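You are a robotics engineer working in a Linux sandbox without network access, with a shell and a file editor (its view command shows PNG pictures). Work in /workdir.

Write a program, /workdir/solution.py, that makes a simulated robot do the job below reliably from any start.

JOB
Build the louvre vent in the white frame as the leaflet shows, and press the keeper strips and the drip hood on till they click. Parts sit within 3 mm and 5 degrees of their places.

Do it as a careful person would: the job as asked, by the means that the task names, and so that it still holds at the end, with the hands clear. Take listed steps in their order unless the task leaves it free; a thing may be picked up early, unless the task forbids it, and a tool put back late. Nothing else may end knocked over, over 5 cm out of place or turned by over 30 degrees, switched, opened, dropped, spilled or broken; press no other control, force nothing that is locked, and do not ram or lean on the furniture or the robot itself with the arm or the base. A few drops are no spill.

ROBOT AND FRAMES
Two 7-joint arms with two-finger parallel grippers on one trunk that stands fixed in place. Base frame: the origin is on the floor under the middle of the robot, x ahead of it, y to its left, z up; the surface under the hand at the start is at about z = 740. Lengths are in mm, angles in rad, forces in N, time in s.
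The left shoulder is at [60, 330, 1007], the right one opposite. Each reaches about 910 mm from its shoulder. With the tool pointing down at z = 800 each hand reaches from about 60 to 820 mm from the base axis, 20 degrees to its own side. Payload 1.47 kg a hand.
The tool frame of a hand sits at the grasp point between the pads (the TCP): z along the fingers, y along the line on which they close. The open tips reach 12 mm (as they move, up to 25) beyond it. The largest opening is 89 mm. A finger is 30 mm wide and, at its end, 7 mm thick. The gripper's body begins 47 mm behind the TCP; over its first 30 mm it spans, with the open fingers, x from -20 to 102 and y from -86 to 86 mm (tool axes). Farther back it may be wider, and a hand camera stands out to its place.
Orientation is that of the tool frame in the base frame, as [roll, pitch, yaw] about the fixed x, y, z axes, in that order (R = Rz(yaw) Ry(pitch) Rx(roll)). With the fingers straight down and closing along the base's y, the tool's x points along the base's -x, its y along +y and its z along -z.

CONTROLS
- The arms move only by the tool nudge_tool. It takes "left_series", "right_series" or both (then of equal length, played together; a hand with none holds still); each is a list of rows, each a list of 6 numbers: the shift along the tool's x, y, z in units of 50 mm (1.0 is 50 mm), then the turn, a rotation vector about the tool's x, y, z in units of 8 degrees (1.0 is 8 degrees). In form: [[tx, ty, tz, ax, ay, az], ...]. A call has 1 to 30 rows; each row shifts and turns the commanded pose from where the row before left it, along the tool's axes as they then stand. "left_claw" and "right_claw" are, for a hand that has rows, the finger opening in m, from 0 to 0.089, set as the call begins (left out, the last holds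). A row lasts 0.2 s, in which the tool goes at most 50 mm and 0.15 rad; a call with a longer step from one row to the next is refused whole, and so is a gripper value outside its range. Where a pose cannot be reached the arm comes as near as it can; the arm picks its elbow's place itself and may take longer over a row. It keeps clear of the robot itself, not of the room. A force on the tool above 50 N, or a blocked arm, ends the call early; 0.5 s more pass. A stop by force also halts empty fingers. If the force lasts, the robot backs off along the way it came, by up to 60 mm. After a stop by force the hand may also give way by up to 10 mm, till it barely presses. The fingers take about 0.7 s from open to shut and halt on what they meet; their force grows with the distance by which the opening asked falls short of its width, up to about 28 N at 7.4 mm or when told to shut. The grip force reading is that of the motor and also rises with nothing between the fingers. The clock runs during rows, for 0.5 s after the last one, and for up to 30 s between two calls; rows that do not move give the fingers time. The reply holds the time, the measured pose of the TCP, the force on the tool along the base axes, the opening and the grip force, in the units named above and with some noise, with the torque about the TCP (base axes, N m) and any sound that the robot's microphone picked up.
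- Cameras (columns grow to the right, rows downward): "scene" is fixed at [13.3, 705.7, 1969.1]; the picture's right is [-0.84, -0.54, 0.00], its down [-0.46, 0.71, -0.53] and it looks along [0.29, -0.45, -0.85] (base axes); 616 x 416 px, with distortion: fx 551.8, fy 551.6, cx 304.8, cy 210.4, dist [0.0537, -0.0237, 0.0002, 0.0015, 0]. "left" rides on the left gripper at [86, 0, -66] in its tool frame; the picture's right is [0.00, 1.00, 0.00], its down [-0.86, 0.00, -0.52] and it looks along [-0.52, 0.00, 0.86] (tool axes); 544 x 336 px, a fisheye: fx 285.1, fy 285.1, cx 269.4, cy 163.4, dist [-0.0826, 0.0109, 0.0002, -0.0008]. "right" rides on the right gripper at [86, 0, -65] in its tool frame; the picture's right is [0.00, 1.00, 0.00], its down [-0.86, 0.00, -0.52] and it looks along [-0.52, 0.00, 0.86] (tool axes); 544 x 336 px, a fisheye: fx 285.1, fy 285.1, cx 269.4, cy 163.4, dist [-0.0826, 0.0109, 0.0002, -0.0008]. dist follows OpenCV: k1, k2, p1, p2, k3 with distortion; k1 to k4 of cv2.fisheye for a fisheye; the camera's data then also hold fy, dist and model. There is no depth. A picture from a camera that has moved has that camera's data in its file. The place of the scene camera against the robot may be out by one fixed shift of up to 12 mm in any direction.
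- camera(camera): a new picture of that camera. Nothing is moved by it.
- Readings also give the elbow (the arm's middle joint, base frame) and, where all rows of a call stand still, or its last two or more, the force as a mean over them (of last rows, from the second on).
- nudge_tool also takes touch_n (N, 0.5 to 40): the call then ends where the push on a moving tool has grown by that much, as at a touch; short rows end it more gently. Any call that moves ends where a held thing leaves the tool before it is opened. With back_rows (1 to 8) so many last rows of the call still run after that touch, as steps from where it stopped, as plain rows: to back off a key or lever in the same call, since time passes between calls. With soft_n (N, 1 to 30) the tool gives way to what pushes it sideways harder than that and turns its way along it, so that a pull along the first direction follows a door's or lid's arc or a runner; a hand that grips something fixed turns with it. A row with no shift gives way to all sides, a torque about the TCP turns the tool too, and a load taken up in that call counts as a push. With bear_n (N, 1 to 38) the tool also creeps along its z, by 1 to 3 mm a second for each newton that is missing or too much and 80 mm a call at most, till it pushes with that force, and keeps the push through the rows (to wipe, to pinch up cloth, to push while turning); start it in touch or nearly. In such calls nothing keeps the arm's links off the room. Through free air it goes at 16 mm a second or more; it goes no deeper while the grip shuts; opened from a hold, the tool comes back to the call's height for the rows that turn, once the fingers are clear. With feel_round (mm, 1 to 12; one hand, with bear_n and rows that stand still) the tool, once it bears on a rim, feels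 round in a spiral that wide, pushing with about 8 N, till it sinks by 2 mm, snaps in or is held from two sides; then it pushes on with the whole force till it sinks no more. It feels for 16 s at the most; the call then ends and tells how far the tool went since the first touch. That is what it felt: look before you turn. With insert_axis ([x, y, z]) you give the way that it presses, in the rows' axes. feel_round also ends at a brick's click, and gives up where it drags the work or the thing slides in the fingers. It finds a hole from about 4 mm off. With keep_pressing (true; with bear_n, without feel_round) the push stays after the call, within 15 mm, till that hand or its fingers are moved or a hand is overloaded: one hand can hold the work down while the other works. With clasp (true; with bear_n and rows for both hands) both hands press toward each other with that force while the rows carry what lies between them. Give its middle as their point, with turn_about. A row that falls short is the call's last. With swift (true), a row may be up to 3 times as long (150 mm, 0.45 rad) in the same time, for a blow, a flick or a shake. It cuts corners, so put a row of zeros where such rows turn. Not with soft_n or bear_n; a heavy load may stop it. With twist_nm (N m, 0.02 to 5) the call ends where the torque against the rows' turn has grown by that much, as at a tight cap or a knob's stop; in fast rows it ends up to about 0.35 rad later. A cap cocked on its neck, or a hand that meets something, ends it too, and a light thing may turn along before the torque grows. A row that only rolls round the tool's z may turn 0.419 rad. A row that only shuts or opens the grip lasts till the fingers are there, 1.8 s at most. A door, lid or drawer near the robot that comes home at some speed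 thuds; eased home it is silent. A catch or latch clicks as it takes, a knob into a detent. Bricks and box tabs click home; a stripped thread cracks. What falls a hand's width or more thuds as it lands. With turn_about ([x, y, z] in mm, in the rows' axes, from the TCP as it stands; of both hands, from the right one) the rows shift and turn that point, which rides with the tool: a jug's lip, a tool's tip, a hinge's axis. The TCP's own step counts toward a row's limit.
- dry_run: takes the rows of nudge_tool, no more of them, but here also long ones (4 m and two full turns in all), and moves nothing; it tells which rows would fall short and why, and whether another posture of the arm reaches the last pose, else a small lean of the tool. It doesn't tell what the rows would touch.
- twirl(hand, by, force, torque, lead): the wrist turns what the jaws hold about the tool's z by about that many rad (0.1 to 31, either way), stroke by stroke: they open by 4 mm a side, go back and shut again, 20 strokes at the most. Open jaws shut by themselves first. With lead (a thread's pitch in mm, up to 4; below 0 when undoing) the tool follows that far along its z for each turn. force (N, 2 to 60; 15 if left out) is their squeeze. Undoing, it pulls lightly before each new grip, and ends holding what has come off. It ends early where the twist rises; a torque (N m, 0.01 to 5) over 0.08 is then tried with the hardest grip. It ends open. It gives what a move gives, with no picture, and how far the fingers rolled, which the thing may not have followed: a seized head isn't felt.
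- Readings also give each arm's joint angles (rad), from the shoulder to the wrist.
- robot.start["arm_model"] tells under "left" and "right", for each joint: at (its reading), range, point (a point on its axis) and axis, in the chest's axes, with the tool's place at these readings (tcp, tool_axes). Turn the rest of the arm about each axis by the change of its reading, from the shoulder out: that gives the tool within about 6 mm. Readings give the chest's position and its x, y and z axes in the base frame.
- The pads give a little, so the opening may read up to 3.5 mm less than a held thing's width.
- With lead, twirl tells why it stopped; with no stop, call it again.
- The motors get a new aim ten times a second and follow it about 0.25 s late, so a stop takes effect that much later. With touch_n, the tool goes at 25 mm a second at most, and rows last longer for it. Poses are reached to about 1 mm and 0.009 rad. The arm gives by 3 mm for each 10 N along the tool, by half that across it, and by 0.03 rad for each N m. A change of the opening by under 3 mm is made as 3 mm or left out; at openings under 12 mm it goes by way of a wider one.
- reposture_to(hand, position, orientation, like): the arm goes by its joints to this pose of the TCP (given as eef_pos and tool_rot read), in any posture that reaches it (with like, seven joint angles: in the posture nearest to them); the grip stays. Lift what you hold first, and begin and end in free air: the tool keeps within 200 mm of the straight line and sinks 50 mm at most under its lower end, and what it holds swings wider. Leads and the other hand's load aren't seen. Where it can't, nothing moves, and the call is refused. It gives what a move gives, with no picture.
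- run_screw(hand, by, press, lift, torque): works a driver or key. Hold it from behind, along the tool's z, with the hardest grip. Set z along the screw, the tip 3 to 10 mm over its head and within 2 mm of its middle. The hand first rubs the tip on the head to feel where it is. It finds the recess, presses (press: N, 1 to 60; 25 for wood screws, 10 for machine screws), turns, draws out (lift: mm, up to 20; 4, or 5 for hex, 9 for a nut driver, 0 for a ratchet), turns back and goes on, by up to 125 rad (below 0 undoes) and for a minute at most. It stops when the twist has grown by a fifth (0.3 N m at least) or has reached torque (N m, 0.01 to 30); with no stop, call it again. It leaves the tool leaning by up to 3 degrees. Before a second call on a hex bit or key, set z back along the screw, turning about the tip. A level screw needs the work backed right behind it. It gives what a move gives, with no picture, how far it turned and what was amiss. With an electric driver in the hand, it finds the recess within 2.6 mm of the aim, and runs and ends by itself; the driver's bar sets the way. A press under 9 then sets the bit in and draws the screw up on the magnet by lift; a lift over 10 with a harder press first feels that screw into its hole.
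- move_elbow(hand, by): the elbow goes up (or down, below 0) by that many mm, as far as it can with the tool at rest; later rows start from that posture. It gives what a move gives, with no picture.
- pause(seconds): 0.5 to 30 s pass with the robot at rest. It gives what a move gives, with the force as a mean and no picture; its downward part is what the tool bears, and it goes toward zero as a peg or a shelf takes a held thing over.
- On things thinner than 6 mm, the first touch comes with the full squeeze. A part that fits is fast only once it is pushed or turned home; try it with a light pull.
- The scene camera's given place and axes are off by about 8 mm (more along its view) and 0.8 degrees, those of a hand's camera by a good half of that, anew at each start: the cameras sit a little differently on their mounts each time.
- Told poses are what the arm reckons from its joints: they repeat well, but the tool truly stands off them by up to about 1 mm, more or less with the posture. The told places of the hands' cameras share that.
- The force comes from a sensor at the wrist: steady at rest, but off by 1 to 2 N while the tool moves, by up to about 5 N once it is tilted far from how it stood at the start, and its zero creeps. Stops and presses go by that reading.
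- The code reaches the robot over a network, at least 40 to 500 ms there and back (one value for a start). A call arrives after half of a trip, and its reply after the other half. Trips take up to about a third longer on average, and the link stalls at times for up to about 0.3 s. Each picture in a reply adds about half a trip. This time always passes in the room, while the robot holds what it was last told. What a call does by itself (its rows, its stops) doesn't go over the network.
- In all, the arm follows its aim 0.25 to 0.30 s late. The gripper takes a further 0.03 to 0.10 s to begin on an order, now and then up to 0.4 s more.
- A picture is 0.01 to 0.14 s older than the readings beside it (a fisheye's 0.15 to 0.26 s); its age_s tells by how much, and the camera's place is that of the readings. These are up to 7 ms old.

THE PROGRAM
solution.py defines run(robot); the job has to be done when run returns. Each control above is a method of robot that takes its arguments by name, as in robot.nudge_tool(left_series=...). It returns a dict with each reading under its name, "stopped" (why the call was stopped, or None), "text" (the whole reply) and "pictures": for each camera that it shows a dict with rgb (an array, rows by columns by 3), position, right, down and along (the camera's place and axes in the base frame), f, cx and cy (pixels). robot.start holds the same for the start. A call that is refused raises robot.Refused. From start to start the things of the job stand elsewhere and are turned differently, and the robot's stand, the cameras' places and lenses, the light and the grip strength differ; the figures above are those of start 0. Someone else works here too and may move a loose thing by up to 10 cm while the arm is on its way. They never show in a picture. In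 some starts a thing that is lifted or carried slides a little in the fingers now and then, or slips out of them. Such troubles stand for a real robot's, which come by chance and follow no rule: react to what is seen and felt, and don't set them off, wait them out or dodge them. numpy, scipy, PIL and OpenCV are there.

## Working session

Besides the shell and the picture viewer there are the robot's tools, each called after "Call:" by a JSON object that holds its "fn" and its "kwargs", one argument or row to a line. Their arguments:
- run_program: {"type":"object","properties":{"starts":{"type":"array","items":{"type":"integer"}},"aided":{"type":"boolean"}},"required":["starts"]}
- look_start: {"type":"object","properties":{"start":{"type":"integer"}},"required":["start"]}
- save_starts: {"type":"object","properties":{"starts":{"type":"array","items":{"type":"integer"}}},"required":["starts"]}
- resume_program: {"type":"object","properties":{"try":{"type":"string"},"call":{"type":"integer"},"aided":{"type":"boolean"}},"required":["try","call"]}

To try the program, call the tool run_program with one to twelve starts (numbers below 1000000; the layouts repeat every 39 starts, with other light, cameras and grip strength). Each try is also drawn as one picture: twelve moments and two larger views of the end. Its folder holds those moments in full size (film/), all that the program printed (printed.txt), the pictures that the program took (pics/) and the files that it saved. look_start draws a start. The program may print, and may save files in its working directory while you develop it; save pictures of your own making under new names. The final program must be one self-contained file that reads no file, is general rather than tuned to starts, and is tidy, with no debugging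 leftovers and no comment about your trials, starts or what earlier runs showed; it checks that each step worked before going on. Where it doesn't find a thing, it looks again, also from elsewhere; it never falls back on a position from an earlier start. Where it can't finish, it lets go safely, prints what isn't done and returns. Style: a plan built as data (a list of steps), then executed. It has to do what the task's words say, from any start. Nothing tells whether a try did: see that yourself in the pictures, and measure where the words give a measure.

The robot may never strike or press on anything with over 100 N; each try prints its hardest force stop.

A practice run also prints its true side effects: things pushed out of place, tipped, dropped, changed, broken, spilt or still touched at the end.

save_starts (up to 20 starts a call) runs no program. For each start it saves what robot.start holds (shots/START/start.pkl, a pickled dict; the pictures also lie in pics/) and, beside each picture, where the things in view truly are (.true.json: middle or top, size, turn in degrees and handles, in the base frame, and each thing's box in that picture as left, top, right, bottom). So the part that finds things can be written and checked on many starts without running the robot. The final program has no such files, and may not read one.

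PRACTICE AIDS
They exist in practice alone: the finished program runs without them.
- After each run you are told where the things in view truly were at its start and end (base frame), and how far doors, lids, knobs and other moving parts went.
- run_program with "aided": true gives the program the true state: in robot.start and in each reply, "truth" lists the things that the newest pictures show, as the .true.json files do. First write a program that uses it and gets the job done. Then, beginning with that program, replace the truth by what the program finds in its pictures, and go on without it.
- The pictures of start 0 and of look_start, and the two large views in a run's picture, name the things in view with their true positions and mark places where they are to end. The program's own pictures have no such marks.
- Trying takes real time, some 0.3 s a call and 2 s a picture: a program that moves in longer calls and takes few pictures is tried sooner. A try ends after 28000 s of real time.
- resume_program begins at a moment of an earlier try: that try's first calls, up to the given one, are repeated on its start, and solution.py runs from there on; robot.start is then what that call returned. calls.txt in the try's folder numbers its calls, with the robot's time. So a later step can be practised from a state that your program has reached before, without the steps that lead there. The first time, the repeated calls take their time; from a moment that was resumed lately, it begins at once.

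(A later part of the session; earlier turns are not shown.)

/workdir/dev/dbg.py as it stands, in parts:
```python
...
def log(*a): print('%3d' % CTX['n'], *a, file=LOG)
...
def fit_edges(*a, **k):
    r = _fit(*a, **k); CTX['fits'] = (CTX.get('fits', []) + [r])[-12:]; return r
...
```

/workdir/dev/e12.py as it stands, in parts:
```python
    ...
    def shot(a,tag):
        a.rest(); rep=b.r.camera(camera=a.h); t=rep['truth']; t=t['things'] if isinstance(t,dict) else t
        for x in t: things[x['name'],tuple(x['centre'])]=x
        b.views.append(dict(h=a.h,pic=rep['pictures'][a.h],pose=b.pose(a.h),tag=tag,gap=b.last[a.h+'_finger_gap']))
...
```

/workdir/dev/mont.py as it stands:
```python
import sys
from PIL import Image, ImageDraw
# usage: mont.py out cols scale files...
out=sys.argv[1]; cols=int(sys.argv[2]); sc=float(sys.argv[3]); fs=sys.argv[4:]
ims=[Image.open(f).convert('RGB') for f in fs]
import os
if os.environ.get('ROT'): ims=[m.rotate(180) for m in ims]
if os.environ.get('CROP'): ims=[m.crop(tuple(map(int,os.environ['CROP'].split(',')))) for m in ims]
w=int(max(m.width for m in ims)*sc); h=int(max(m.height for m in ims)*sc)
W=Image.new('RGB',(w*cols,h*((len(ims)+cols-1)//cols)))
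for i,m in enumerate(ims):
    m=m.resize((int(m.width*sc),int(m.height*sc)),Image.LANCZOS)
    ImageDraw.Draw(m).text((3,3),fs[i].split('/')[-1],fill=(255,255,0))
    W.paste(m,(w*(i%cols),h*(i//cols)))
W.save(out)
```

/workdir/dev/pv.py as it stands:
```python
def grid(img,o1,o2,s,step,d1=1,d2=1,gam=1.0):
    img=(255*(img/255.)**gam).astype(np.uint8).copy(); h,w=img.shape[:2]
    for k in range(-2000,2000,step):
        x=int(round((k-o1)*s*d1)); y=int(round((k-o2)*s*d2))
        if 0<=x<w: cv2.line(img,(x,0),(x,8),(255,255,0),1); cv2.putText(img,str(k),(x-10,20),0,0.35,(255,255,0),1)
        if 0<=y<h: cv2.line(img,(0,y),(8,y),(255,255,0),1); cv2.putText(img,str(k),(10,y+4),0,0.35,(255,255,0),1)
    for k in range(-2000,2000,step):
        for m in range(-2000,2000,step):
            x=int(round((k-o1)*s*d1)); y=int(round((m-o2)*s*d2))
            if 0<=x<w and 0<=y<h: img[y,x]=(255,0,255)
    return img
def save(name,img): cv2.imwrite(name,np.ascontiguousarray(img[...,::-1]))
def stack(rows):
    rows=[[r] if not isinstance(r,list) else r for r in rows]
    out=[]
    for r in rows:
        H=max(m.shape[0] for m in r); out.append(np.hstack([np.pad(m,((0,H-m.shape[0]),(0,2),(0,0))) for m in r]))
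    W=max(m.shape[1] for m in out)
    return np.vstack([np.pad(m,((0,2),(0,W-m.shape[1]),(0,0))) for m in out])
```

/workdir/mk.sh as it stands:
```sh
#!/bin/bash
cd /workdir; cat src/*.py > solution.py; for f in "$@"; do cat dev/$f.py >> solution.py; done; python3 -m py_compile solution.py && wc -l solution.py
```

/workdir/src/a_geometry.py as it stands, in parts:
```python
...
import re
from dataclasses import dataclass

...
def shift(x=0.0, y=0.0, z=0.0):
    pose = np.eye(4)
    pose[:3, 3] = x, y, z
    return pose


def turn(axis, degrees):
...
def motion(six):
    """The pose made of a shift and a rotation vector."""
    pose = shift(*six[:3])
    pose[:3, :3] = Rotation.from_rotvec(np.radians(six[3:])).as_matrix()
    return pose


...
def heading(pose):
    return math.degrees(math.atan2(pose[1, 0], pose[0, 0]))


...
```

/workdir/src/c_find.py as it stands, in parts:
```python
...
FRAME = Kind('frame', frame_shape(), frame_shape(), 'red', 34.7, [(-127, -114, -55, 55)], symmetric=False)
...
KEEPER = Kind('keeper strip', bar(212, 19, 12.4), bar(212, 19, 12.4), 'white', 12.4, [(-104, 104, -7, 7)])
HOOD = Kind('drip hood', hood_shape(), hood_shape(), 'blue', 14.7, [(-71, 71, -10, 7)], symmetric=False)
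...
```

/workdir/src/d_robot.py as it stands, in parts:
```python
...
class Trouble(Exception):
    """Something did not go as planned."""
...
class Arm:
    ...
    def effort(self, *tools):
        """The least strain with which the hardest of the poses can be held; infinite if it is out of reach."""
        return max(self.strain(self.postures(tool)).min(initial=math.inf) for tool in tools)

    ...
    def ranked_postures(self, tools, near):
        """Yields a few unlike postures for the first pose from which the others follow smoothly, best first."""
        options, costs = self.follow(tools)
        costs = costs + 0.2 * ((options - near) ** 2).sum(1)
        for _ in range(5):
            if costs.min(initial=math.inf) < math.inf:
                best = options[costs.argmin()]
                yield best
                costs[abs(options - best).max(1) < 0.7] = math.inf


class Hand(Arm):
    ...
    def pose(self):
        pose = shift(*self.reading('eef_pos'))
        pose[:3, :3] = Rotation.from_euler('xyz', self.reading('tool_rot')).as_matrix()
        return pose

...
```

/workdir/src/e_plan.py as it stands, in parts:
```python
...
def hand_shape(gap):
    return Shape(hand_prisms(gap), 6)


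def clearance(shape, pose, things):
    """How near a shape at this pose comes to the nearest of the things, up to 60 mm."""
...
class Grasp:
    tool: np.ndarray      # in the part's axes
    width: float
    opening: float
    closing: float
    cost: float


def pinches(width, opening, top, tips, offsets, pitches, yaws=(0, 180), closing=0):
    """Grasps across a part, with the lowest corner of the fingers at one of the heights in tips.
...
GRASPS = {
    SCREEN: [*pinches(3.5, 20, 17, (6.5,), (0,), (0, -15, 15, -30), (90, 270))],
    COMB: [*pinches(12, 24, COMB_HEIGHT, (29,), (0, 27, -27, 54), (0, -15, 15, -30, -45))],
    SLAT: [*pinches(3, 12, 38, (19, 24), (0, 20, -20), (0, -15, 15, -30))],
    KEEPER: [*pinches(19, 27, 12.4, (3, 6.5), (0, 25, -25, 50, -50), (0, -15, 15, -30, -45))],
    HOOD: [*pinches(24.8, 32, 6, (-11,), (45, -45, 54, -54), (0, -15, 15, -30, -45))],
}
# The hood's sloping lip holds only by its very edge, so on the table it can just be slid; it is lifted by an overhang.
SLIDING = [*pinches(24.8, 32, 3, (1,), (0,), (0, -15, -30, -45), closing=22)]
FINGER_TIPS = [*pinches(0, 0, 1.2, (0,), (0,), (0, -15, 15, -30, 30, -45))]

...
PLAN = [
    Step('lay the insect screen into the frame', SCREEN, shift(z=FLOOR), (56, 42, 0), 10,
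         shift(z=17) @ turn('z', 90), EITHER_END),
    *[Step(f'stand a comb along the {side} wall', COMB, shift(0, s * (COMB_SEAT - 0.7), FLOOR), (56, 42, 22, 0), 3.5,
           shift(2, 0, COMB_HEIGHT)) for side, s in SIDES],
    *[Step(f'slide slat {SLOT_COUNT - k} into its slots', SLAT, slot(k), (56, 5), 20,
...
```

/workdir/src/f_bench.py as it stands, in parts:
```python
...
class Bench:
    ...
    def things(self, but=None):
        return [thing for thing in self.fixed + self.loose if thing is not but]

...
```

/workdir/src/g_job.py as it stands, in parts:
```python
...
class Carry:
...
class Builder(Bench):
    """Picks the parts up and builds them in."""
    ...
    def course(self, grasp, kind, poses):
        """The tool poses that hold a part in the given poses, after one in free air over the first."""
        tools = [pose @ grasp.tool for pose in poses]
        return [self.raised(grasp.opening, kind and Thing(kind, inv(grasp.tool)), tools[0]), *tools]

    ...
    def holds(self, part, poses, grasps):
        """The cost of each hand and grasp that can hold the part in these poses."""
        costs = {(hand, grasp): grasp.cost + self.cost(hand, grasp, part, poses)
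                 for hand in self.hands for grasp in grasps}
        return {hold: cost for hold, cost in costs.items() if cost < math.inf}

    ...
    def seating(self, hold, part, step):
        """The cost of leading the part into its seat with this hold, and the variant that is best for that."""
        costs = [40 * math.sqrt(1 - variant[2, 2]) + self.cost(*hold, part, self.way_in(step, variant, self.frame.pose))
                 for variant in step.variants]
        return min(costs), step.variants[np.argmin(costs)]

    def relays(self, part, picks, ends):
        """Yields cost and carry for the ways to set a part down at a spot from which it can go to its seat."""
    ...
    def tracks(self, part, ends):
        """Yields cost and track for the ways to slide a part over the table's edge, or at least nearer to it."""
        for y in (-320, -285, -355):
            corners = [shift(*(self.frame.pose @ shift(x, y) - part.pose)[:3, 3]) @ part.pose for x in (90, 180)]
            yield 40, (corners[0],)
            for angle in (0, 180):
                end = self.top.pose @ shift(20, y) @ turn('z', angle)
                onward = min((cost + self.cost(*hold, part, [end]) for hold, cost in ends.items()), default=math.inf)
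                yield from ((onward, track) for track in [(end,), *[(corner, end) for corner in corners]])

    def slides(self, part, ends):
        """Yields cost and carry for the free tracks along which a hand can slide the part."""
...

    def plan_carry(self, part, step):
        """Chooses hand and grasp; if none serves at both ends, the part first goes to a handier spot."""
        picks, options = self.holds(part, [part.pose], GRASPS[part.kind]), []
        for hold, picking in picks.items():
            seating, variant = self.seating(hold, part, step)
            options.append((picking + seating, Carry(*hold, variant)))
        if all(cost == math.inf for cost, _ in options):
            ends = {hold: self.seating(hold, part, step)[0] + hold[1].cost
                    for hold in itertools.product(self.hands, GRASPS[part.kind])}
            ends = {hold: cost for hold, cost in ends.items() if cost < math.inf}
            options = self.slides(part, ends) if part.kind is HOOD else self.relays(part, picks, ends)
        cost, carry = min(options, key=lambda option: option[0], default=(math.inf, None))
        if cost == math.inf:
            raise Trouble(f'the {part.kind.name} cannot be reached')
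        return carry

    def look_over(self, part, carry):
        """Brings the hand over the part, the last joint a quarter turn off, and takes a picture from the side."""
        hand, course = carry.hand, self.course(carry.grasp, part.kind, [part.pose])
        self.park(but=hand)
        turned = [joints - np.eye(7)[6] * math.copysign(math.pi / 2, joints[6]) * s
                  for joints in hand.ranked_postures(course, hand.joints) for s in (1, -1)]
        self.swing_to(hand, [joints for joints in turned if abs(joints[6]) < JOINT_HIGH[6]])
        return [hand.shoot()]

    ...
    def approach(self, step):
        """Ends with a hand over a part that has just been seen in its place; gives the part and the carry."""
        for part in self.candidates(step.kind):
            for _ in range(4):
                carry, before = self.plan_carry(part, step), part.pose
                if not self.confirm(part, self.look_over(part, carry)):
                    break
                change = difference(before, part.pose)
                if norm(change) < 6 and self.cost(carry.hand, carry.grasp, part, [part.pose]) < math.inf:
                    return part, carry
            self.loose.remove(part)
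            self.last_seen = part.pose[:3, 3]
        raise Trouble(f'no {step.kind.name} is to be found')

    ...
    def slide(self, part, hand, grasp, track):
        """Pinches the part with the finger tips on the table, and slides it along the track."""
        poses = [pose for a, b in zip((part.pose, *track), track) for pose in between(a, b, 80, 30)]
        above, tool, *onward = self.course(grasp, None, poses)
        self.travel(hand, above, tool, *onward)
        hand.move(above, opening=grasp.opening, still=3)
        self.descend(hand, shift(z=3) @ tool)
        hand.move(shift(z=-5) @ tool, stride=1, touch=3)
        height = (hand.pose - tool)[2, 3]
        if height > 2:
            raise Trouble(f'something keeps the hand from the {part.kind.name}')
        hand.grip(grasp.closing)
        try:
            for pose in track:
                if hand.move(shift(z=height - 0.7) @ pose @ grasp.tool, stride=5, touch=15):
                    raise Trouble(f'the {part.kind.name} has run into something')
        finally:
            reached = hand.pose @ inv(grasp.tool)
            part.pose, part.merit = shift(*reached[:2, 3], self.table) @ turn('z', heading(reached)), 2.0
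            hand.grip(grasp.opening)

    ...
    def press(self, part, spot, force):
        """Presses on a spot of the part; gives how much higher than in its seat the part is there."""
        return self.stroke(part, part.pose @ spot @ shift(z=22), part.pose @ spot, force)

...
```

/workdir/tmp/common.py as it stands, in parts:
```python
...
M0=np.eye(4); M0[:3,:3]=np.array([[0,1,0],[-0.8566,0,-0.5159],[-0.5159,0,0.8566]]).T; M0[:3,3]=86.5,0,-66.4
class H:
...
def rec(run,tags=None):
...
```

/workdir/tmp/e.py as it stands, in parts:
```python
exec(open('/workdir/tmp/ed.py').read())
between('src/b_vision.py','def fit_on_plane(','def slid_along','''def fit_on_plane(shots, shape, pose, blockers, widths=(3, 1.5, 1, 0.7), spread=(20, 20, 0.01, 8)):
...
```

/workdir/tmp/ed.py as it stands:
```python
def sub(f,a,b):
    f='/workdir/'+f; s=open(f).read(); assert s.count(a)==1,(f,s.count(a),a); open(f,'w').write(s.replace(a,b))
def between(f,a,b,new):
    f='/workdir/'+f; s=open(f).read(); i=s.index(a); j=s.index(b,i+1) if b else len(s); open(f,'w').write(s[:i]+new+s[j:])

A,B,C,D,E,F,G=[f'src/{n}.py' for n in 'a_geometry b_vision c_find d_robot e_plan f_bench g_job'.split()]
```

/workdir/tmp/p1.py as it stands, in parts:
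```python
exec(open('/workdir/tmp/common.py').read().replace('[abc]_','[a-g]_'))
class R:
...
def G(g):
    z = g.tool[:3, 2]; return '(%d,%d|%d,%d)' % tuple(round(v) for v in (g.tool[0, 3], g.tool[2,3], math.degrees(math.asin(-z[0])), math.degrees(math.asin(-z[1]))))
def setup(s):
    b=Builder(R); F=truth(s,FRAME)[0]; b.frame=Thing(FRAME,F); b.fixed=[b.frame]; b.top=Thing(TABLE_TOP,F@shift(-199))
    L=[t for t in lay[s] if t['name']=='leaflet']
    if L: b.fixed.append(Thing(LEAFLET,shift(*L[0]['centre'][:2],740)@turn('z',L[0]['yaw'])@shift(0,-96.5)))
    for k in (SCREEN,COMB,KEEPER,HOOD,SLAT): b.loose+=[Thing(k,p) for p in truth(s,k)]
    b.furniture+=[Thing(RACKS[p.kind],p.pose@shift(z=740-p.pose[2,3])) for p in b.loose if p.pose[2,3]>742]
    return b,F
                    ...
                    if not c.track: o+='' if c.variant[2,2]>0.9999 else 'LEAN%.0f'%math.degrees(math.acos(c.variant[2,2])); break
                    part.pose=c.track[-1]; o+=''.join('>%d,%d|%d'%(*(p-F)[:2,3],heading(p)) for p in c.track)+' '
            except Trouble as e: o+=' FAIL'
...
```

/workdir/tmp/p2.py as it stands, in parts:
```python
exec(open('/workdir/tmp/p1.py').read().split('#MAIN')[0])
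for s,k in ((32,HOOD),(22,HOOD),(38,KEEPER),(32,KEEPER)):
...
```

```bash
cd /workdir && cat > tmp/x.py <<'E'
exec(open('/workdir/tmp/ed.py').read())
sub(A,'from dataclasses import dataclass','from dataclasses import dataclass, replace')
sub(E,'''    closing: float
    cost: float
''','''    closing: float
    cost: float
    twist: float = 0      # by so much the closing fingers turn the part
''')
sub(E,'''FINGER_TIPS = ''','''TURNING = [replace(grasp, tool=turn('z', twist) @ grasp.tool, twist=twist, cost=abs(twist) / 10)
           for grasp in pinches(20, 52, 8, (1,), (0,), (-45,), closing=10) for twist in (25, -25, 40, -40)]
FINGER_TIPS = ''')
sub(G,'''            yield 40, (corners[0],)
''','''            if norm((corners[0] - part.pose)[:3, 3]) > 80:
                yield 40, (corners[0],)
''')
between(G,'    def plan_carry(','    def look_over','''    def turns(self, part):
        """Yields cost and carry for the ways to turn a far part on the spot, so that a leaning hand can take it."""
        for (hand, grasp), cost in self.holds(part, [part.pose], TURNING).items():
            if clearance(part.kind.hull, part.pose @ turn('z', grasp.twist), self.things(part) + self.furniture) > 3:
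                yield cost, Carry(hand, grasp, track=(part.pose,))

    def choices(self, part, step):
        """Yields groups of costs and carries: first those that lead straight into the seat, then the roundabout."""
        picks = self.holds(part, [part.pose], GRASPS[part.kind])
        seatings = {hold: self.seating(hold, part, step) for hold in picks}
        yield [(picks[hold] + cost, Carry(*hold, variant)) for hold, (cost, variant) in seatings.items()]
        ends = {hold: self.seating(hold, part, step)[0] + hold[1].cost
                for hold in itertools.product(self.hands, GRASPS[part.kind])}
        ends = {hold: cost for hold, cost in ends.items() if cost < math.inf}
        yield self.slides(part, ends) if part.kind is HOOD else self.relays(part, picks, ends)
        yield self.turns(part)

    def plan_carry(self, part, step):
        for options in self.choices(part, step):
            cost, carry = min(options, key=lambda option: option[0], default=(math.inf, None))
            if cost < math.inf:
                return carry
        raise Trouble(f'the {part.kind.name} cannot be reached')

''')
sub(G,'reached = hand.pose @ inv(grasp.tool)',"reached = hand.pose @ inv(grasp.tool) @ turn('z', grasp.twist)")
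sub(G,'''        for _ in range(4):
            part, carry = self.approach(step)
            if carry.grasp in SLIDING:''','''        for _ in range(5):
            part, carry = self.approach(step)
            if carry.grasp in SLIDING + TURNING:''')
sub('tmp/p1.py','part.pose=c.track[-1];',"part.pose=c.track[-1]@turn('z',c.grasp.twist); o+='TW%d'%c.grasp.twist if c.grasp.twist else '';")
E
python3 tmp/x.py && export OMP_NUM_THREADS=1 OPENBLAS_NUM_THREADS=1 && (K=bki python3 tmp/p1.py $(seq 0 19) > tmp/o1.txt 2>&1 & K=bki python3 tmp/p1.py $(seq 20 38) > tmp/o2.txt 2>&1; wait; cat tmp/o1.txt tmp/o2.txt); K=dcs python3 tmp/p1.py 32 38
```

```text
0 3s kL(0,28|0,0) kL(0,31|0,0)
1 2s kL(0,28|0,0) kL(-2,31|-15,0)
2 2s kL(25,28|0,0) kL(0,28|0,0)
3 2s kL(0,28|0,0) kL(2,31|15,0)
4 2s kL(0,28|0,0) kL(-3,32|-30,0)
5 4s kL(0,28|0,0) kL(6,29|40,-17)TW-25>273,290|-91 L(3,32|30,0)
6 2s kL(0,28|0,0) kL(-3,32|-30,0)
7 1s kL(0,28|0,0) kL(7,31|45,0)
8 2s kL(0,28|0,0) kL(0,28|0,0)
9 2s kL(0,28|0,0) kL(0,28|0,0)
10 2s kL(0,28|0,0) kL(0,28|0,0)
11 2s kL(0,28|0,0) kL(0,28|0,0)
12 4s kL(0,28|0,0) kL(6,29|40,-17)TW-25>226,387|-94 L(3,32|30,0)
13 2s kL(0,28|0,0) kL(0,28|0,0)
14 3s kL(0,28|0,0) kL(0,28|0,0)
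15 2s kL(0,28|0,0) kL(0,28|0,0)
16 1s kL(0,28|0,0) kL(-3,32|-30,0)
17 4s kL(0,28|0,0) k FAIL
18 4s kL(-2,31|-15,0) kL(6,29|40,17)TW25>187,110|78 L(2,31|15,0)
19 4s kL(0,28|0,0) kL(-6,29|-40,-17)TW25>182,272|-90 L(-3,32|-30,0)
20 2s kL(0,28|0,0) kL(0,28|0,0)
21 2s kL(0,28|0,0) kL(0,28|0,0)
22 2s kL(0,28|0,0) kL(0,28|0,0)
23 2s kL(0,28|0,0) kL(2,31|15,0)
24 2s kL(0,28|0,0) kL(0,28|0,0)
25 2s kL(0,28|0,0) kL(-2,31|-15,0)
26 3s kL(0,28|0,0) kL(0,28|0,0)
27 4s kL(0,28|0,0) kL(-6,29|-40,17)TW-25>252,359|77 L(-3,32|-30,0)
28 2s kL(0,28|0,0) kL(0,28|0,0)
29 1s kL(0,28|0,0) kL(-28,32|-30,0)
30 3s kL(0,28|0,0) kL(6,29|40,17)TW25>169,272|88 L(3,32|30,0)
31 2s kL(0,28|0,0) kL(0,28|0,0)
32 1s kL(-2,31|-15,0) kL(-32,31|-45,0)
33 1s kL(25,28|0,0) kL(-2,31|-15,0)
34 1s kL(0,28|0,0) kL(-7,31|-45,0)
35 3s kL(0,28|0,0) kL(-6,29|-40,17)TW-25>163,254|79 L(-3,32|-30,0)
36 3s kL(0,28|0,0) kL(0,28|0,0)
37 2s kL(0,28|0,0) kL(0,28|0,0)
38 3s kL(-2,31|-15,0) kL(5,29|33,27)TW40>225,203|107 L(7,31|45,0)
32 8s sR(0,35|0,30) cL(0,54|0,0) cL(-3,57|-15,0) dR(-6,29|-40,17)TW-25>152,-164|75 R(-7,29|-45,0)>90,-320|50>-179,-320|0 L(-48,17|-15,0)LEAN8
38 6s sR(0,34|0,15) cL(-3,57|-15,0) cR(0,54|0,0) dR(0,26|0,0)>-179,-285|0 L(-48,17|-15,0)LEAN12
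```

```bash
cd /workdir && export OMP_NUM_THREADS=1 OPENBLAS_NUM_THREADS=1 && cat > tmp/p2.py <<'E'
exec(open('/workdir/tmp/p1.py').read().split('#MAIN')[0])
for s in (5,12,17,18,19,30):
    b,F=setup(s)
    for part in [p for p in b.loose if p.kind is KEEPER]:
        out=[]
        for h in b.hands:
            for g in GRASPS[KEEPER]+TURNING:
                ab,t=b.course(g,KEEPER,[part.pose]); e=h.effort(t)
                if e<99: out.append((round(e,1),round(h.effort(ab),1),h.side[0],G(g),round(clearance(hand_shape(g.opening),t,b.things(part)),1),g.twist, round(clearance(KEEPER.hull,part.pose@turn('z',g.twist),b.things(part)+b.furniture))))
        print(s,part.pose[:3,3],round(heading(part.pose)),[(float(o[0]),float(o[1]),*o[2:4],float(o[4]),*o[5:]) for o in sorted(out)[:5]])
E
python3 tmp/p2.py
```

```text
5 [610. 384. 740.] 95 [(0.0, 0.0, 'l', '(-1,34|15,0)', 8.5, 0, 20), (0.0, 0.0, 'l', '(-1,34|15,0)', 8.5, 0, 20), (0.0, 0.0, 'l', '(-2,31|-15,0)', 7.7, 0, 20), (0.0, 0.0, 'l', '(-2,31|-15,0)', 7.7, 0, 20), (0.0, 0.0, 'l', '(-23,31|15,0)', 7.3, 0, 20)]
5 [789. 375. 740.] -91 [(0.5, 0.2, 'l', '(-5,29|-33,-27)', 60.0, 40, 60), (0.5, 0.2, 'l', '(5,29|33,-27)', 50.9, -40, 60), (0.6, 0.3, 'l', '(6,29|40,-17)', 32.9, -25, 60), (1.4, 0.9, 'l', '(-6,29|-40,-17)', 60.0, 25, 60)]
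12 [666. 327. 740.] 93 [(0.0, 0.0, 'l', '(-1,34|15,0)', 10.8, 0, 27), (0.0, 0.0, 'l', '(-1,34|15,0)', 10.8, 0, 27), (0.0, 0.0, 'l', '(-2,31|-15,0)', 11.9, 0, 27), (0.0, 0.0, 'l', '(-2,31|-15,0)', 11.9, 0, 27), (0.0, 0.0, 'l', '(-23,31|15,0)', 11.0, 0, 27)]
12 [792. 422. 740.] -94 [(0.5, 0.2, 'l', '(5,29|33,-27)', 30.0, -40, 27), (0.5, 0.2, 'l', '(6,29|40,-17)', 32.6, -25, 42), (0.8, 0.4, 'l', '(-5,29|-33,-27)', 33.3, 40, 60)]
17 [680. 299. 740.] 75 [(0.0, 0.0, 'l', '(-1,34|15,0)', 22.9, 0, 23), (0.0, 0.0, 'l', '(-1,34|15,0)', 22.9, 0, 23), (0.0, 0.0, 'l', '(-2,31|-15,0)', 13.9, 0, 23), (0.0, 0.0, 'l', '(-2,31|-15,0)', 13.9, 0, 23), (0.0, 0.0, 'l', '(-23,31|15,0)', 17.7, 0, 23)]
17 [716.  27. 740.] -93 [(0.3, 0.1, 'r', '(5,29|33,-27)', -8.7, -40, -3), (0.4, 0.2, 'l', '(-5,29|-33,-27)', -9.8, 40, -3), (0.4, 0.2, 'l', '(-6,29|-40,-17)', -9.5, 25, -3), (0.4, 0.2, 'r', '(52,36|30,0)', -8.9, 0, 0), (0.4, 0.2, 'r', '(53,32|30,0)', -10.7, 0, 0)]
18 [802. 321. 740.] -12 [(0.0, 0.0, 'l', '(-52,36|-30,0)', 41.8, 0, 60), (0.0, 0.0, 'l', '(-53,32|-30,0)', 41.8, 0, 60), (0.1, 0.0, 'l', '(-2,36|-30,0)', 35.2, 0, 60), (0.1, 0.0, 'l', '(-24,34|-15,0)', 39.2, 0, 60), (0.1, 0.0, 'l', '(-27,31|-15,0)', 37.9, 0, 60)]
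18 [753. 145. 740.] 78 [(0.4, 0.2, 'l', '(5,29|33,27)', 7.0, 40, 23), (0.5, 0.2, 'l', '(6,29|40,17)', 10.6, 25, 32), (0.5, 0.3, 'l', '(-5,29|-33,27)', -7.0, -40, -3), (0.7, 0.4, 'l', '(-6,29|-40,17)', -6.5, -25, -3), (1.5, 0.5, 'r', '(-5,29|-33,27)', -7.0, -40, -3)]
19 [706. 286. 740.] 90 [(0.1, 0.0, 'l', '(-1,34|15,0)', 6.4, 0, 20), (0.1, 0.0, 'l', '(-1,34|15,0)', 6.4, 0, 20), (0.1, 0.0, 'l', '(-2,31|-15,0)', 5.8, 0, 20), (0.1, 0.0, 'l', '(-2,31|-15,0)', 5.8, 0, 20), (0.1, 0.0, 'l', '(-23,31|15,0)', 5.7, 0, 20)]
19 [798. 307. 740.] -90 [(0.5, 0.2, 'l', '(-5,29|-33,-27)', 19.6, 40, 5), (0.5, 0.2, 'l', '(5,29|33,-27)', 20.0, -40, 6), (0.9, 0.5, 'l', '(-6,29|-40,-17)', 19.8, 25, 29), (1.4, 0.8, 'l', '(6,29|40,-17)', 19.9, -25, 23)]
30 [716. 261. 740.] 94 [(0.1, 0.0, 'l', '(-1,34|15,0)', 10.8, 0, 28), (0.1, 0.0, 'l', '(-1,34|15,0)', 10.8, 0, 28), (0.1, 0.0, 'l', '(-23,31|15,0)', 10.6, 0, 28), (0.1, 0.0, 'l', '(-23,31|15,0)', 10.6, 0, 28), (0.1, 0.0, 'l', '(-26,34|15,0)', 11.2, 0, 28)]
30 [785. 207. 740.] 88 [(0.5, 0.2, 'l', '(5,29|33,27)', 11.0, 40, -6), (0.6, 0.2, 'l', '(6,29|40,17)', 11.9, 25, 10), (0.6, 0.3, 'l', '(-5,29|-33,27)', 12.6, -40, -5), (2.7, 1.9, 'l', '(-6,29|-40,17)', 11.0, -25, 10)]
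```

```bash
cd /workdir && export OMP_NUM_THREADS=1 OPENBLAS_NUM_THREADS=1 && cat > tmp/p2.py <<'E'
exec(open('/workdir/tmp/p1.py').read().split('#MAIN')[0])
for s in (17,):
    b,F=setup(s); print(F[:3,3],[ (t.kind.name,t.pose[:3,3],heading(t.pose)) for t in b.fixed])
    for part in [p for p in b.loose if p.kind is KEEPER][1:]:
        out=[]
        for h in b.hands:
            for g in GRASPS[KEEPER]+list(pinches(19,24,12.4,(3,6.5),(75,-75,90,-90),(0,-15,15,-30,-45))):
                ab,t=b.course(g,KEEPER,[part.pose]); e=h.effort(t)
                if e<99: out.append((-round(clearance(hand_shape(g.opening),t,b.things(part)),1),[round(float(clearance(hand_shape(g.opening),t,[x])),1) for x in b.fixed],round(e,1),round(h.effort(ab),1),h.side[0],G(g)))
        for o in sorted(out)[:14]: print(o[1],*o[2:])
E
python3 tmp/p2.py; python3 dev/mont.py tmp/a.png 2 1.3 shots/17/pics/*scene.png shots/17/pics/*right.png
```

```text
[566.  35. 740.] [('frame', array([566.,  35., 740.]), 0.0)]
[1.2] 0.4 0.2 l (-92,36|-30,0)
[1.1] 0.6 0.3 l (-97,35|-45,0)
[0.9] 0.4 0.5 l (-89,34|-15,0)
[0.9] 0.4 0.5 l (-89,34|-15,0)
[0.2] 1.0 1.5 l (-90,31|0,0)
[0.2] 1.0 1.5 l (-90,31|0,0)
[-0.0] 0.4 0.5 l (-92,31|-15,0)
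[-0.0] 0.4 0.5 l (-92,31|-15,0)
[-0.3] 1.2 2.0 l (-75,31|0,0)
[-0.3] 1.2 2.0 l (-75,31|0,0)
[-0.4] 0.4 0.2 l (-93,32|-30,0)
[-0.7] 0.5 0.6 l (-74,34|-15,0)
[-0.7] 0.5 0.6 l (-74,34|-15,0)
[-1.0] 0.6 0.3 l (-97,31|-45,0)
```

View /workdir/tmp/a.png

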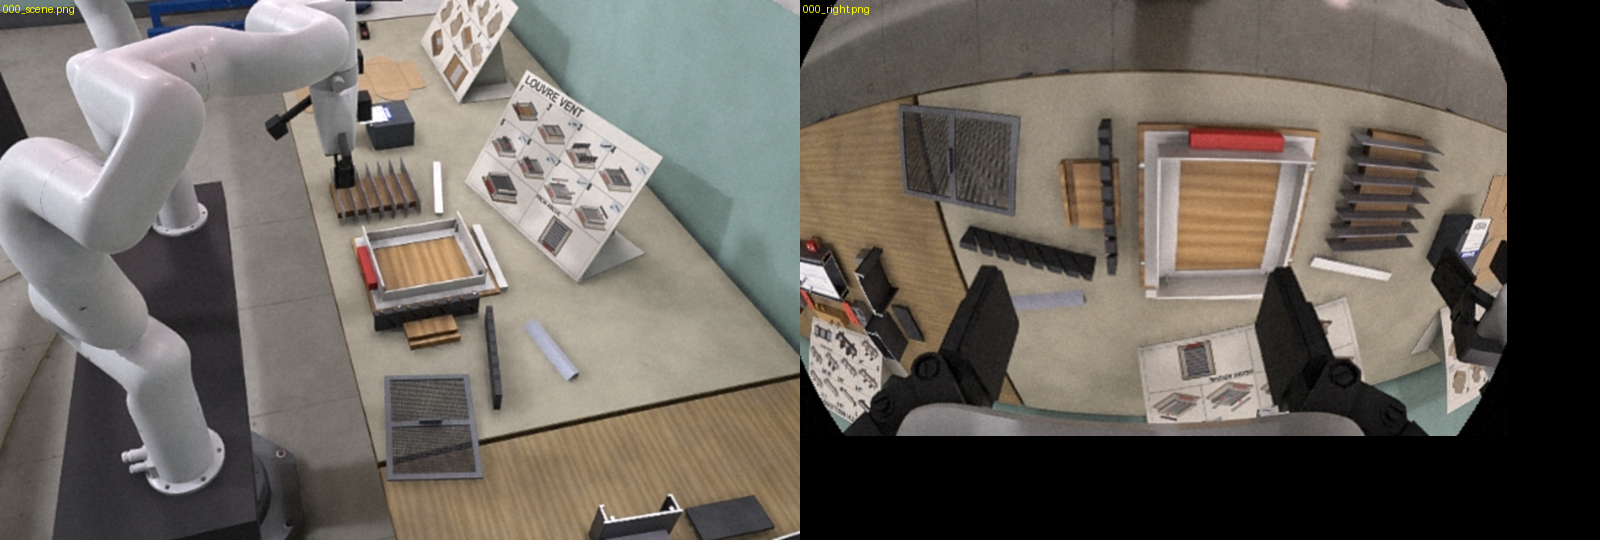

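```bash
cd /workdir && cat > tmp/x.py <<'E'
exec(open('/workdir/tmp/ed.py').read())
sub(E,'''# The hood's sloping''','''MAKESHIFT = {KEEPER: [*pinches(19, 23.5, 12.4, (6.5,), (90, -90), (0, -15, 15, -30))]}  # to get it out of a tight place
# The hood's sloping''')
sub(G,'''        yield self.slides(part, ends) if''','''        picks.update(self.holds(part, [part.pose], MAKESHIFT.get(part.kind, ())))
        yield self.slides(part, ends) if''')
E
python3 tmp/x.py; export OMP_NUM_THREADS=1 OPENBLAS_NUM_THREADS=1; K=k python3 tmp/p1.py 17
cat > dev/hood.py <<'E'
def settle(self, part, step, clicks):
    log('clicks so far', self.clicks - clicks)
    for f in (4, 15, 22, 28, 32, 36):
        for along in (0,):
            h = self.press(part, shift(along) @ step.top, f); log('   press', f, along, '%.1f' % h, 'clicks', self.clicks - clicks)
    for along in (45, -45):
        h = self.press(part, shift(along) @ step.top, 34); log('   press', f, along, '%.1f' % h, 'clicks', self.clicks - clicks)
    h = self.press(part, step.top, 4); log('   press', '%.1f' % h, 'clicks', self.clicks - clicks)
    return True
Builder.settle = settle
E
cat > dev/only.py <<'E'
_carry_out = Builder.carry_out
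ONLY = (12,)
Builder.carry_out = lambda b, step: _carry_out(b, step) if any(step is PLAN[i] for i in ONLY) else None
E
sed -i 's/ONLY = (12,)/ONLY = (0, 1, 2, 12)/' dev/only.py; ./mk.sh dbg only hood
```

```text
17 5s kL(0,28|0,0) kL(-89,34|-15,0)>-90,-330|-59 R(0,28|0,0)
1464 solution.py
```

Call:
{"fn": "run_program", "kwargs": {
  "starts": [1]
}}

```text
start 1: the program ran to its end; ended at 649 s after 347 calls; force stops 0; side effects: none; picture: runs/030_start1/film.png
truly, at the start (base frame, mm): insect screen middle [520.0, -265.0, 748.0], turned 67.0 degrees; black slat comb middle [531.0, -26.0, 767.0], turned -90.0 degrees; black slat comb middle [531.0, -78.0, 767.0], turned -90.0 degrees; louvre slat middle [431.0, 405.0, 764.0], turned -90.0 degrees; louvre slat middle [461.0, 405.0, 764.0], turned -90.0 degrees; louvre slat middle [491.0, 405.0, 764.0], turned -90.0 degrees; louvre slat middle [521.0, 405.0, 764.0], turned -90.0 degrees; louvre slat middle [551.0, 405.0, 764.0], turned -90.0 degrees; louvre slat middle [581.0, 405.0, 764.0], turned -90.0 degrees; louvre slat middle [611.0, 405.0, 764.0], turned -90.0 degrees; white keeper strip middle [660.0, 409.0, 746.0], turned 6.0 degrees; white keeper strip middle [767.0, 430.0, 746.0], turned -23.0 degrees; drip hood middle [746.0, -222.0, 747.0], turned 14.0 degrees; label middle [579.0, 665.0, 815.0], turned -90.0 degrees
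truly, at the end (base frame, mm): insect screen middle [567.0, 136.0, 761.0], turned -90.0 degrees; black slat comb middle [567.0, 223.0, 777.0], turned -90.0 degrees; black slat comb middle [567.0, 47.0, 777.0], turned -90.0 degrees; louvre slat middle [431.0, 405.0, 764.0], turned -90.0 degrees; louvre slat middle [461.0, 405.0, 764.0], turned -90.0 degrees; louvre slat middle [491.0, 405.0, 764.0], turned -90.0 degrees; louvre slat middle [521.0, 405.0, 764.0], turned -90.0 degrees; louvre slat middle [551.0, 405.0, 764.0], turned -90.0 degrees; louvre slat middle [581.0, 405.0, 764.0], turned -90.0 degrees; louvre slat middle [611.0, 405.0, 764.0], turned -90.0 degrees; white keeper strip middle [660.0, 409.0, 746.0], turned 6.0 degrees; white keeper strip middle [767.0, 430.0, 746.0], turned -23.0 degrees; drip hood middle [746.0, -222.0, 747.0], turned 14.0 degrees; label middle [579.0, 665.0, 815.0], turned -90.0 degrees
Stopped: the right hand finds no free way. Not done: press the drip hood onto the far wall
```

```bash
cd /workdir && cut -c1-260 runs/030_start1/log.txt | grep -v '   at \|search'
```

```text
 15     other posture [ 0.19  0.08 -0.28  1.64 -0.07  1.68  2.79] [ 0.07  0.08 -0.15  1.65 -0.08  1.68  2.8 ]
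 64 calibrate (563.7 134.9 739.4|-0.3) sup 0.68 [ 3.91 -4.14 -0.62 -2.    5.8  -3.96  1.09 -0.17 -0.7  -0.62  0.93  4.01 -6.56 -0.   -0.17  0.13]
 84 edge -197.49999999999994
 84 == lay the insect screen into the frame t 135.1
 84  plan (520.7 -266.5 739.4|156.1) right grasp(0 0 31|lean 0 0|yaw 90) lean 0 0.1s
 88  confirm True [ 1.12 -0.27  0.    0.  ] sup 0.47 0.78 442
 94  picked gap 4.0 grip 25.9
 97  measure frame [ 1.22 -0.22  1.22 -0.09] sup 0.69 gap 4.0
104  lead_in -> None [ 0.43 -0.02 -0.32] F [ 0.8 -0.2  0.1]
106 clicks so far 0
112   stroke 4 N short -0.7 [-0. -0. 17.]
112    press 4 0 -0.7 clicks 0
117   stroke 15 N short -1.2 [-0. -0. 17.]
117    press 15 0 -1.2 clicks 0
122   stroke 22 N short -1.1 [-0. -0. 17.]
122    press 22 0 -1.1 clicks 0
127   stroke 28 N short -1.0 [-0. -0. 17.]
127    press 28 0 -1.0 clicks 0
132   stroke 32 N short -0.9 [-0. -0. 17.]
132    press 32 0 -0.9 clicks 0
137   stroke 36 N short -1.0 [-0. -0. 17.]
137    press 36 0 -1.0 clicks 0
142   stroke 34 N short -14.7 [45.  0. 17.]
142    press 36 45 -14.7 clicks 0
147   stroke 34 N short -14.9 [-45.   0.  17.]
147    press 36 -45 -14.9 clicks 0
152   stroke 4 N short -0.8 [-0. -0. 17.]
152    press -0.8 clicks 0
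152 == stand a comb along the left wall t 301.9
152  plan (530.7 -26.9 743.4|-0.2) left grasp(0 0 54|lean 0 -0|yaw -0) lean 0 0.5s
157  confirm True [ 0.17  1.04  0.   -0.  ] sup 0.66 0.68 321
163  picked gap 12.0 grip 28.0
166  measure load [ 0.05 -0.17  1.73 -0.01 -0.45 -0.4 ] sup [0.88 0.7  0.66] frame [ 2.   -0.47  0.89 -0.22] sup 0.96 gap 12.0
175  lead_in -> None [-0.45  0.65  1.29] F [ 0.3 -0.1  0.5]
177 clicks so far 0
183   stroke 4 N short -0.2 [ 2.   0.  46.9]
183    press 4 0 -0.2 clicks 0
188   stroke 15 N short -0.1 [ 2.   0.  46.9]
188    press 15 0 -0.1 clicks 0
193   stroke 22 N short -0.3 [ 2.   0.  46.9]
193    press 22 0 -0.3 clicks 0
198   stroke 28 N short -0.2 [ 2.   0.  46.9]
198    press 28 0 -0.2 clicks 0
203   stroke 32 N short -0.2 [ 2.   0.  46.9]
203    press 32 0 -0.2 clicks 0
208   stroke 36 N short -0.2 [ 2.   0.  46.9]
208    press 36 0 -0.2 clicks 0
213   stroke 34 N short -0.1 [47.   0.  46.9]
213    press 36 45 -0.1 clicks 0
218   stroke 34 N short -0.3 [-43.    0.   46.9]
218    press 36 -45 -0.3 clicks 0
223   stroke 4 N short -0.2 [ 2.   0.  46.9]
223    press -0.2 clicks 0
223 == stand a comb along the right wall t 427.6
223  plan (530.4 -79.4 743.4|-0.2) right grasp(0 0 54|lean 0 -0|yaw -0) lean 0 0.5s
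229  confirm True [1.08 1.42 0.   0.  ] sup 0.54 0.74 321
235  picked gap 12.0 grip 28.3
238  measure load [ 2.7  -1.03  5.15 -0.21 -1.19 -0.6 ] sup [0.67 0.51 0.45] frame [ 0.53 -0.6  -0.5   0.05] sup 0.67 gap 12.0
245  lead_in -> 349.7951290464594 [-0.36  0.55 44.33] F [ 0.6 -0.4  3.3]
249  measure load [ 0.45 -1.21  4.89 -0.22  2.21 -0.51] sup [0.73 0.76 0.55] frame [ 0.18 -0.59  1.    0.02] sup 0.70 gap 12.0
256  lead_in -> 100.22292440307838 [-0.09 -0.13 48.68] F [ 0.3 -0.1  1.1]
260  measure load [ 0.39 -1.29  4.79 -0.18  2.67 -0.38] sup [0.77 0.79 0.55] frame [ 0.55 -1.05 -0.3   0.06] sup 0.68 gap 12.0
268  lead_in -> 49.649692852727455 [-0.22  0.8  45.58] F [ 0.4 -0.2  1.1]
272  measure load [-2.21 -1.32  4.53 -0.13  5.09 -0.3 ] sup [0.76 0.73 0.62] frame [ 0.58 -0.64 -0.22  0.07] sup 0.71 gap 12.0
284  lead_in -> None [ 0.66 -0.1   4.59] F [ 0.8 -0.9  1.4]
286 clicks so far 0
292   stroke 4 N short 0.8 [ 2.   0.  46.9]
292    press 4 0 0.8 clicks 0
297   stroke 15 N short 0.8 [ 2.   0.  46.9]
297    press 15 0 0.8 clicks 0
302   stroke 22 N short 1.1 [ 2.   0.  46.9]
302    press 22 0 1.1 clicks 0
307   stroke 28 N short 1.1 [ 2.   0.  46.9]
307    press 28 0 1.1 clicks 0
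312   stroke 32 N short 1.0 [ 2.   0.  46.9]
312    press 32 0 1.0 clicks 0
317   stroke 36 N short 0.9 [ 2.   0.  46.9]
317    press 36 0 0.9 clicks 0
322   stroke 34 N short 1.0 [47.   0.  46.9]
322    press 36 45 1.0 clicks 0
327   stroke 34 N short 0.8 [-43.    0.   46.9]
327    press 36 -45 0.8 clicks 0
332   stroke 4 N short 0.8 [ 2.   0.  46.9]
332    press 0.8 clicks 0
332 == press the drip hood onto the far wall t 618.0
332  plan (747.9 -223.0 739.4|14.5) right grasp(0 0 26|lean 0 -0|yaw -0) (384.0 -219.0 739.4|-0.3) 2.3s
337  confirm True [-2.09  1.96  0.   -0.  ] sup 0.87 0.66 166
337    TROUBLE in swing_to the right hand finds no free way
337 == press the drip hood onto the far wall t 629.5
337  plan (745.4 -221.7 739.4|14.5) right grasp(0 0 26|lean 0 -0|yaw -0) (384.0 -219.0 739.4|-0.3) 2.2s
340  confirm True [ 0.08  0.04  0.   -0.  ] sup 0.85 0.66 166
340    TROUBLE in swing_to the right hand finds no free way
340 == press the drip hood onto the far wall t 634.6
340  plan (745.5 -221.6 739.4|14.5) right grasp(0 0 26|lean 0 -0|yaw -0) (384.0 -219.0 739.4|-0.3) 2.3s
343  confirm True [-0.12 -0.09  0.   -0.  ] sup 0.82 0.61 166
343    TROUBLE in swing_to the right hand finds no free way
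343 == press the drip hood onto the far wall t 639.8
343  plan (745.4 -221.7 739.4|14.5) right grasp(0 0 26|lean 0 -0|yaw -0) (384.0 -219.0 739.4|-0.3) 2.4s
346  confirm True [-0.09  0.07  0.   -0.  ] sup 0.83 0.63 166
346    TROUBLE in swing_to the right hand finds no free way
347 end: cpu 46 wall 268
```

```bash
cd /workdir && grep -h 'calibrate\|search frame' runs/02[2-9]*/log.txt runs/030*/log.txt | cut -c1-250; grep search runs/030*/log.txt | cut -c1-250
```

```text
 14 search frame 4 1.0s 0.55(562.2 137.1 740.0|-0.2) 0.26(332.2 134.2 740.0|-179.0)
 49 calibrate (566.0 135.0 739.9|-0.1) sup 0.87 [ 3.78 -2.06  0.15 -0.06  3.84 -4.94  3.62 -0.13 -0.22 -0.72  0.48  2.19 -6.92 -0.42 -0.05 -0.16]
 26 search frame 8 2.0s 0.41(561.0 140.2 740.0|2.5) 0.26(333.0 132.6 740.0|-177.3)
 64 calibrate (566.0 134.8 739.8|-0.0) sup 0.87 [ 4.71 -5.63 -2.54 -0.2   3.44 -4.91  3.68 -0.08 -0.22 -0.71 -0.14  1.96 -6.88 -0.43  0.02 -0.13]
 26 search frame 8 2.1s 0.49(559.7 136.8 740.0|-0.0) 0.28(333.2 135.0 740.0|-178.6)
 64 calibrate (565.9 134.7 739.9|-0.1) sup 0.85 [ 6.2  -2.06 -0.09 -0.02  3.48 -4.48  3.6  -0.01 -0.22 -0.7  -0.18  1.41 -6.97 -0.54  0.04 -0.08]
 26 search frame 8 1.9s 0.42(560.2 139.7 740.0|2.0) 0.28(344.5 132.0 740.0|-177.0)
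 65 calibrate (565.9 134.8 739.6|0.0) sup 0.86 [ 5.61 -5.16 -0.41 -1.95  3.54 -5.31  3.96 -0.13 -0.19 -0.74 -0.24  1.8  -6.61 -0.45  0.04 -0.17]
 26 search frame 8 2.1s 0.49(562.4 136.8 740.0|0.0) 0.28(332.9 133.2 740.0|-177.7)
 64 calibrate (565.9 134.8 740.0|0.0) sup 0.87 [ 3.5  -2.07  0.04  0.    3.91 -5.03  3.58 -0.15 -0.26 -0.78 -0.09  2.11 -7.02 -0.43  0.04 -0.19]
 26 search frame 8 1.7s 0.70(513.6 -67.1 740.0|0.2) 0.15(508.1 4.6 740.0|5.9)
 64 calibrate (516.1 -66.1 739.8|-0.1) sup 0.86 [ 2.45  1.01 -0.2  -0.29 -0.24  5.27 -4.23  0.36 -0.2   0.2   2.76 -0.44 -4.06 -0.48 -0.04  0.04]
 26 search frame 8 2.0s 0.45(558.4 135.5 740.0|-1.6) 0.29(332.1 137.5 740.0|-179.8)
 64 calibrate (563.2 134.8 739.8|-0.2) sup 0.72 [ 4.87 -0.51 -0.23  1.39  4.23 -4.87  3.94 -0.08 -0.35 -0.56  1.31  5.4  -6.85  0.22 -0.24  0.  ]
 26 search frame 8 2.0s 0.44(559.6 138.9 740.0|1.7) 0.28(332.6 133.0 740.0|-177.5)
 64 calibrate (563.7 134.9 739.4|-0.3) sup 0.68 [ 3.91 -4.14 -0.62 -2.    5.8  -3.96  1.09 -0.17 -0.7  -0.62  0.93  4.01 -6.56 -0.   -0.17  0.13]
 26 search frame 8 2.0s 0.44(559.6 138.9 740.0|1.7) 0.28(332.6 133.0 740.0|-177.5)
 64 search leaflet 20 4.3s 0.60(747.0 53.4 739.4|-88.7) 0.25(646.4 512.7 739.4|-84.3)
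 84 search screen 26 3.2s 0.58(520.7 -266.5 739.4|156.1) 0.15(535.7 -303.6 739.4|66.1)
 84 search comb 26 7.3s 0.45(530.7 -26.9 743.4|-0.2) 0.33(530.4 -79.4 743.4|-0.2) 0.18(531.6 -15.1 743.4|-0.2)
 84 search keeper strip 26 2.1s 0.69(661.9 409.3 739.4|95.8) 0.68(770.3 429.9 739.4|66.6) 0.23(793.5 493.3 739.4|66.7)
 84 search drip hood 26 2.5s 0.57(747.9 -223.0 739.4|14.5) 0.32(752.5 -238.3 739.4|-166.0)
 84 search slat 26 4.9s 0.78(521.1 405.1 744.4|89.9) 0.75(491.5 405.2 744.4|90.1) 0.73(461.1 405.3 744.4|89.7) 0.72(551.3 404.7 744.4|89.8) 0.71(430.8 405.4 744.4|89.8) 0.67(580.9 404.6 744.4|89.7) 0.63(613.1 405.3 744.4|90.1) 0.36(335.6 -545.9 744.4
```

```bash
cd /workdir && export OMP_NUM_THREADS=1 OPENBLAS_NUM_THREADS=1 && cat > tmp/c4.py <<'E'
exec(open('/workdir/tmp/common.py').read())
def cal_shots(run):
    S=[s for s in rec(run) if not s.hand.calibrated]; hands={'right':H(),'left':H()}
    for s in S: s.hand=hands[s.hand.side]
    for h in hands.values(): h.mount=S[0].hand.mount.copy()
    return list(hands.values()),S
def cal(hands,shots,pose,widths,spread=[10,10,1,2]):
    def mount(values, hand):
        first = 4 + 6 * hands.index(hand)
        return hand.mount @ motion(values[first:first + 6])
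    fit = fit_edges(shots, FRAME.shape, lambda values, shot: inv(shot.tool @ mount(values, shot.hand)) @ pose @ slide(values),
                    spread + [5, 5, 5, 1, 1, 1] * len(hands), widths)
    return pose @ slide(fit.values), [mount(fit.values,h) for h in hands], fit
#MAIN
for run in (29,30):
    hands,S=cal_shots(run); print(len(S))
    for seed in [(559.6,138.9,1.7),(558.4,135.5,-1.6),(572,131,1),(566,141,-2)]:
        for h in hands: h.mount=M0.copy()
        P=shift(*seed[:2],740)@turn('z',seed[2]); out=[]
        for widths in ((6,4,3,2,1.5,1,0.7,0.7),(4,3,2,1.5,1,0.7,0.7),(4,3,2,1.5,1,0.7,0.7)):
            t=time.time(); P,ms,fit=cal(hands,S,P,widths)
            for h,m in zip(hands,ms): h.mount=m
            out.append('%.1f %.1f %.2f (%.0fs)'%(P[0,3],P[1,3],fit.support,time.time()-t))
        print(run,seed,out)
E
python3 tmp/c4.py
```

```text
20
29 (559.6, 138.9, 1.7) ['563.8 134.8 0.70 (2s)', '566.1 134.9 0.87 (2s)', '566.1 134.9 0.87 (2s)']
29 (558.4, 135.5, -1.6) ['563.2 134.8 0.73 (2s)', '566.1 134.9 0.87 (2s)', '566.1 134.9 0.87 (2s)']
29 (572, 131, 1) ['566.1 134.9 0.87 (2s)', '566.1 134.9 0.87 (1s)', '566.1 134.9 0.87 (2s)']
29 (566, 141, -2) ['566.1 134.9 0.87 (2s)', '566.1 134.9 0.87 (2s)', '566.1 134.9 0.87 (2s)']
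20
30 (559.6, 138.9, 1.7) ['563.7 134.9 0.68 (2s)', '566.1 134.8 0.87 (2s)', '566.1 134.8 0.87 (2s)']
30 (558.4, 135.5, -1.6) ['563.2 134.8 0.71 (2s)', '566.1 134.8 0.87 (2s)', '566.1 134.8 0.87 (2s)']
30 (572, 131, 1) ['566.1 134.8 0.87 (2s)', '566.1 134.8 0.87 (2s)', '566.1 134.8 0.87 (2s)']
30 (566, 141, -2) ['566.1 134.8 0.87 (2s)', '566.1 134.8 0.87 (2s)', '566.1 134.8 0.87 (1s)']
```

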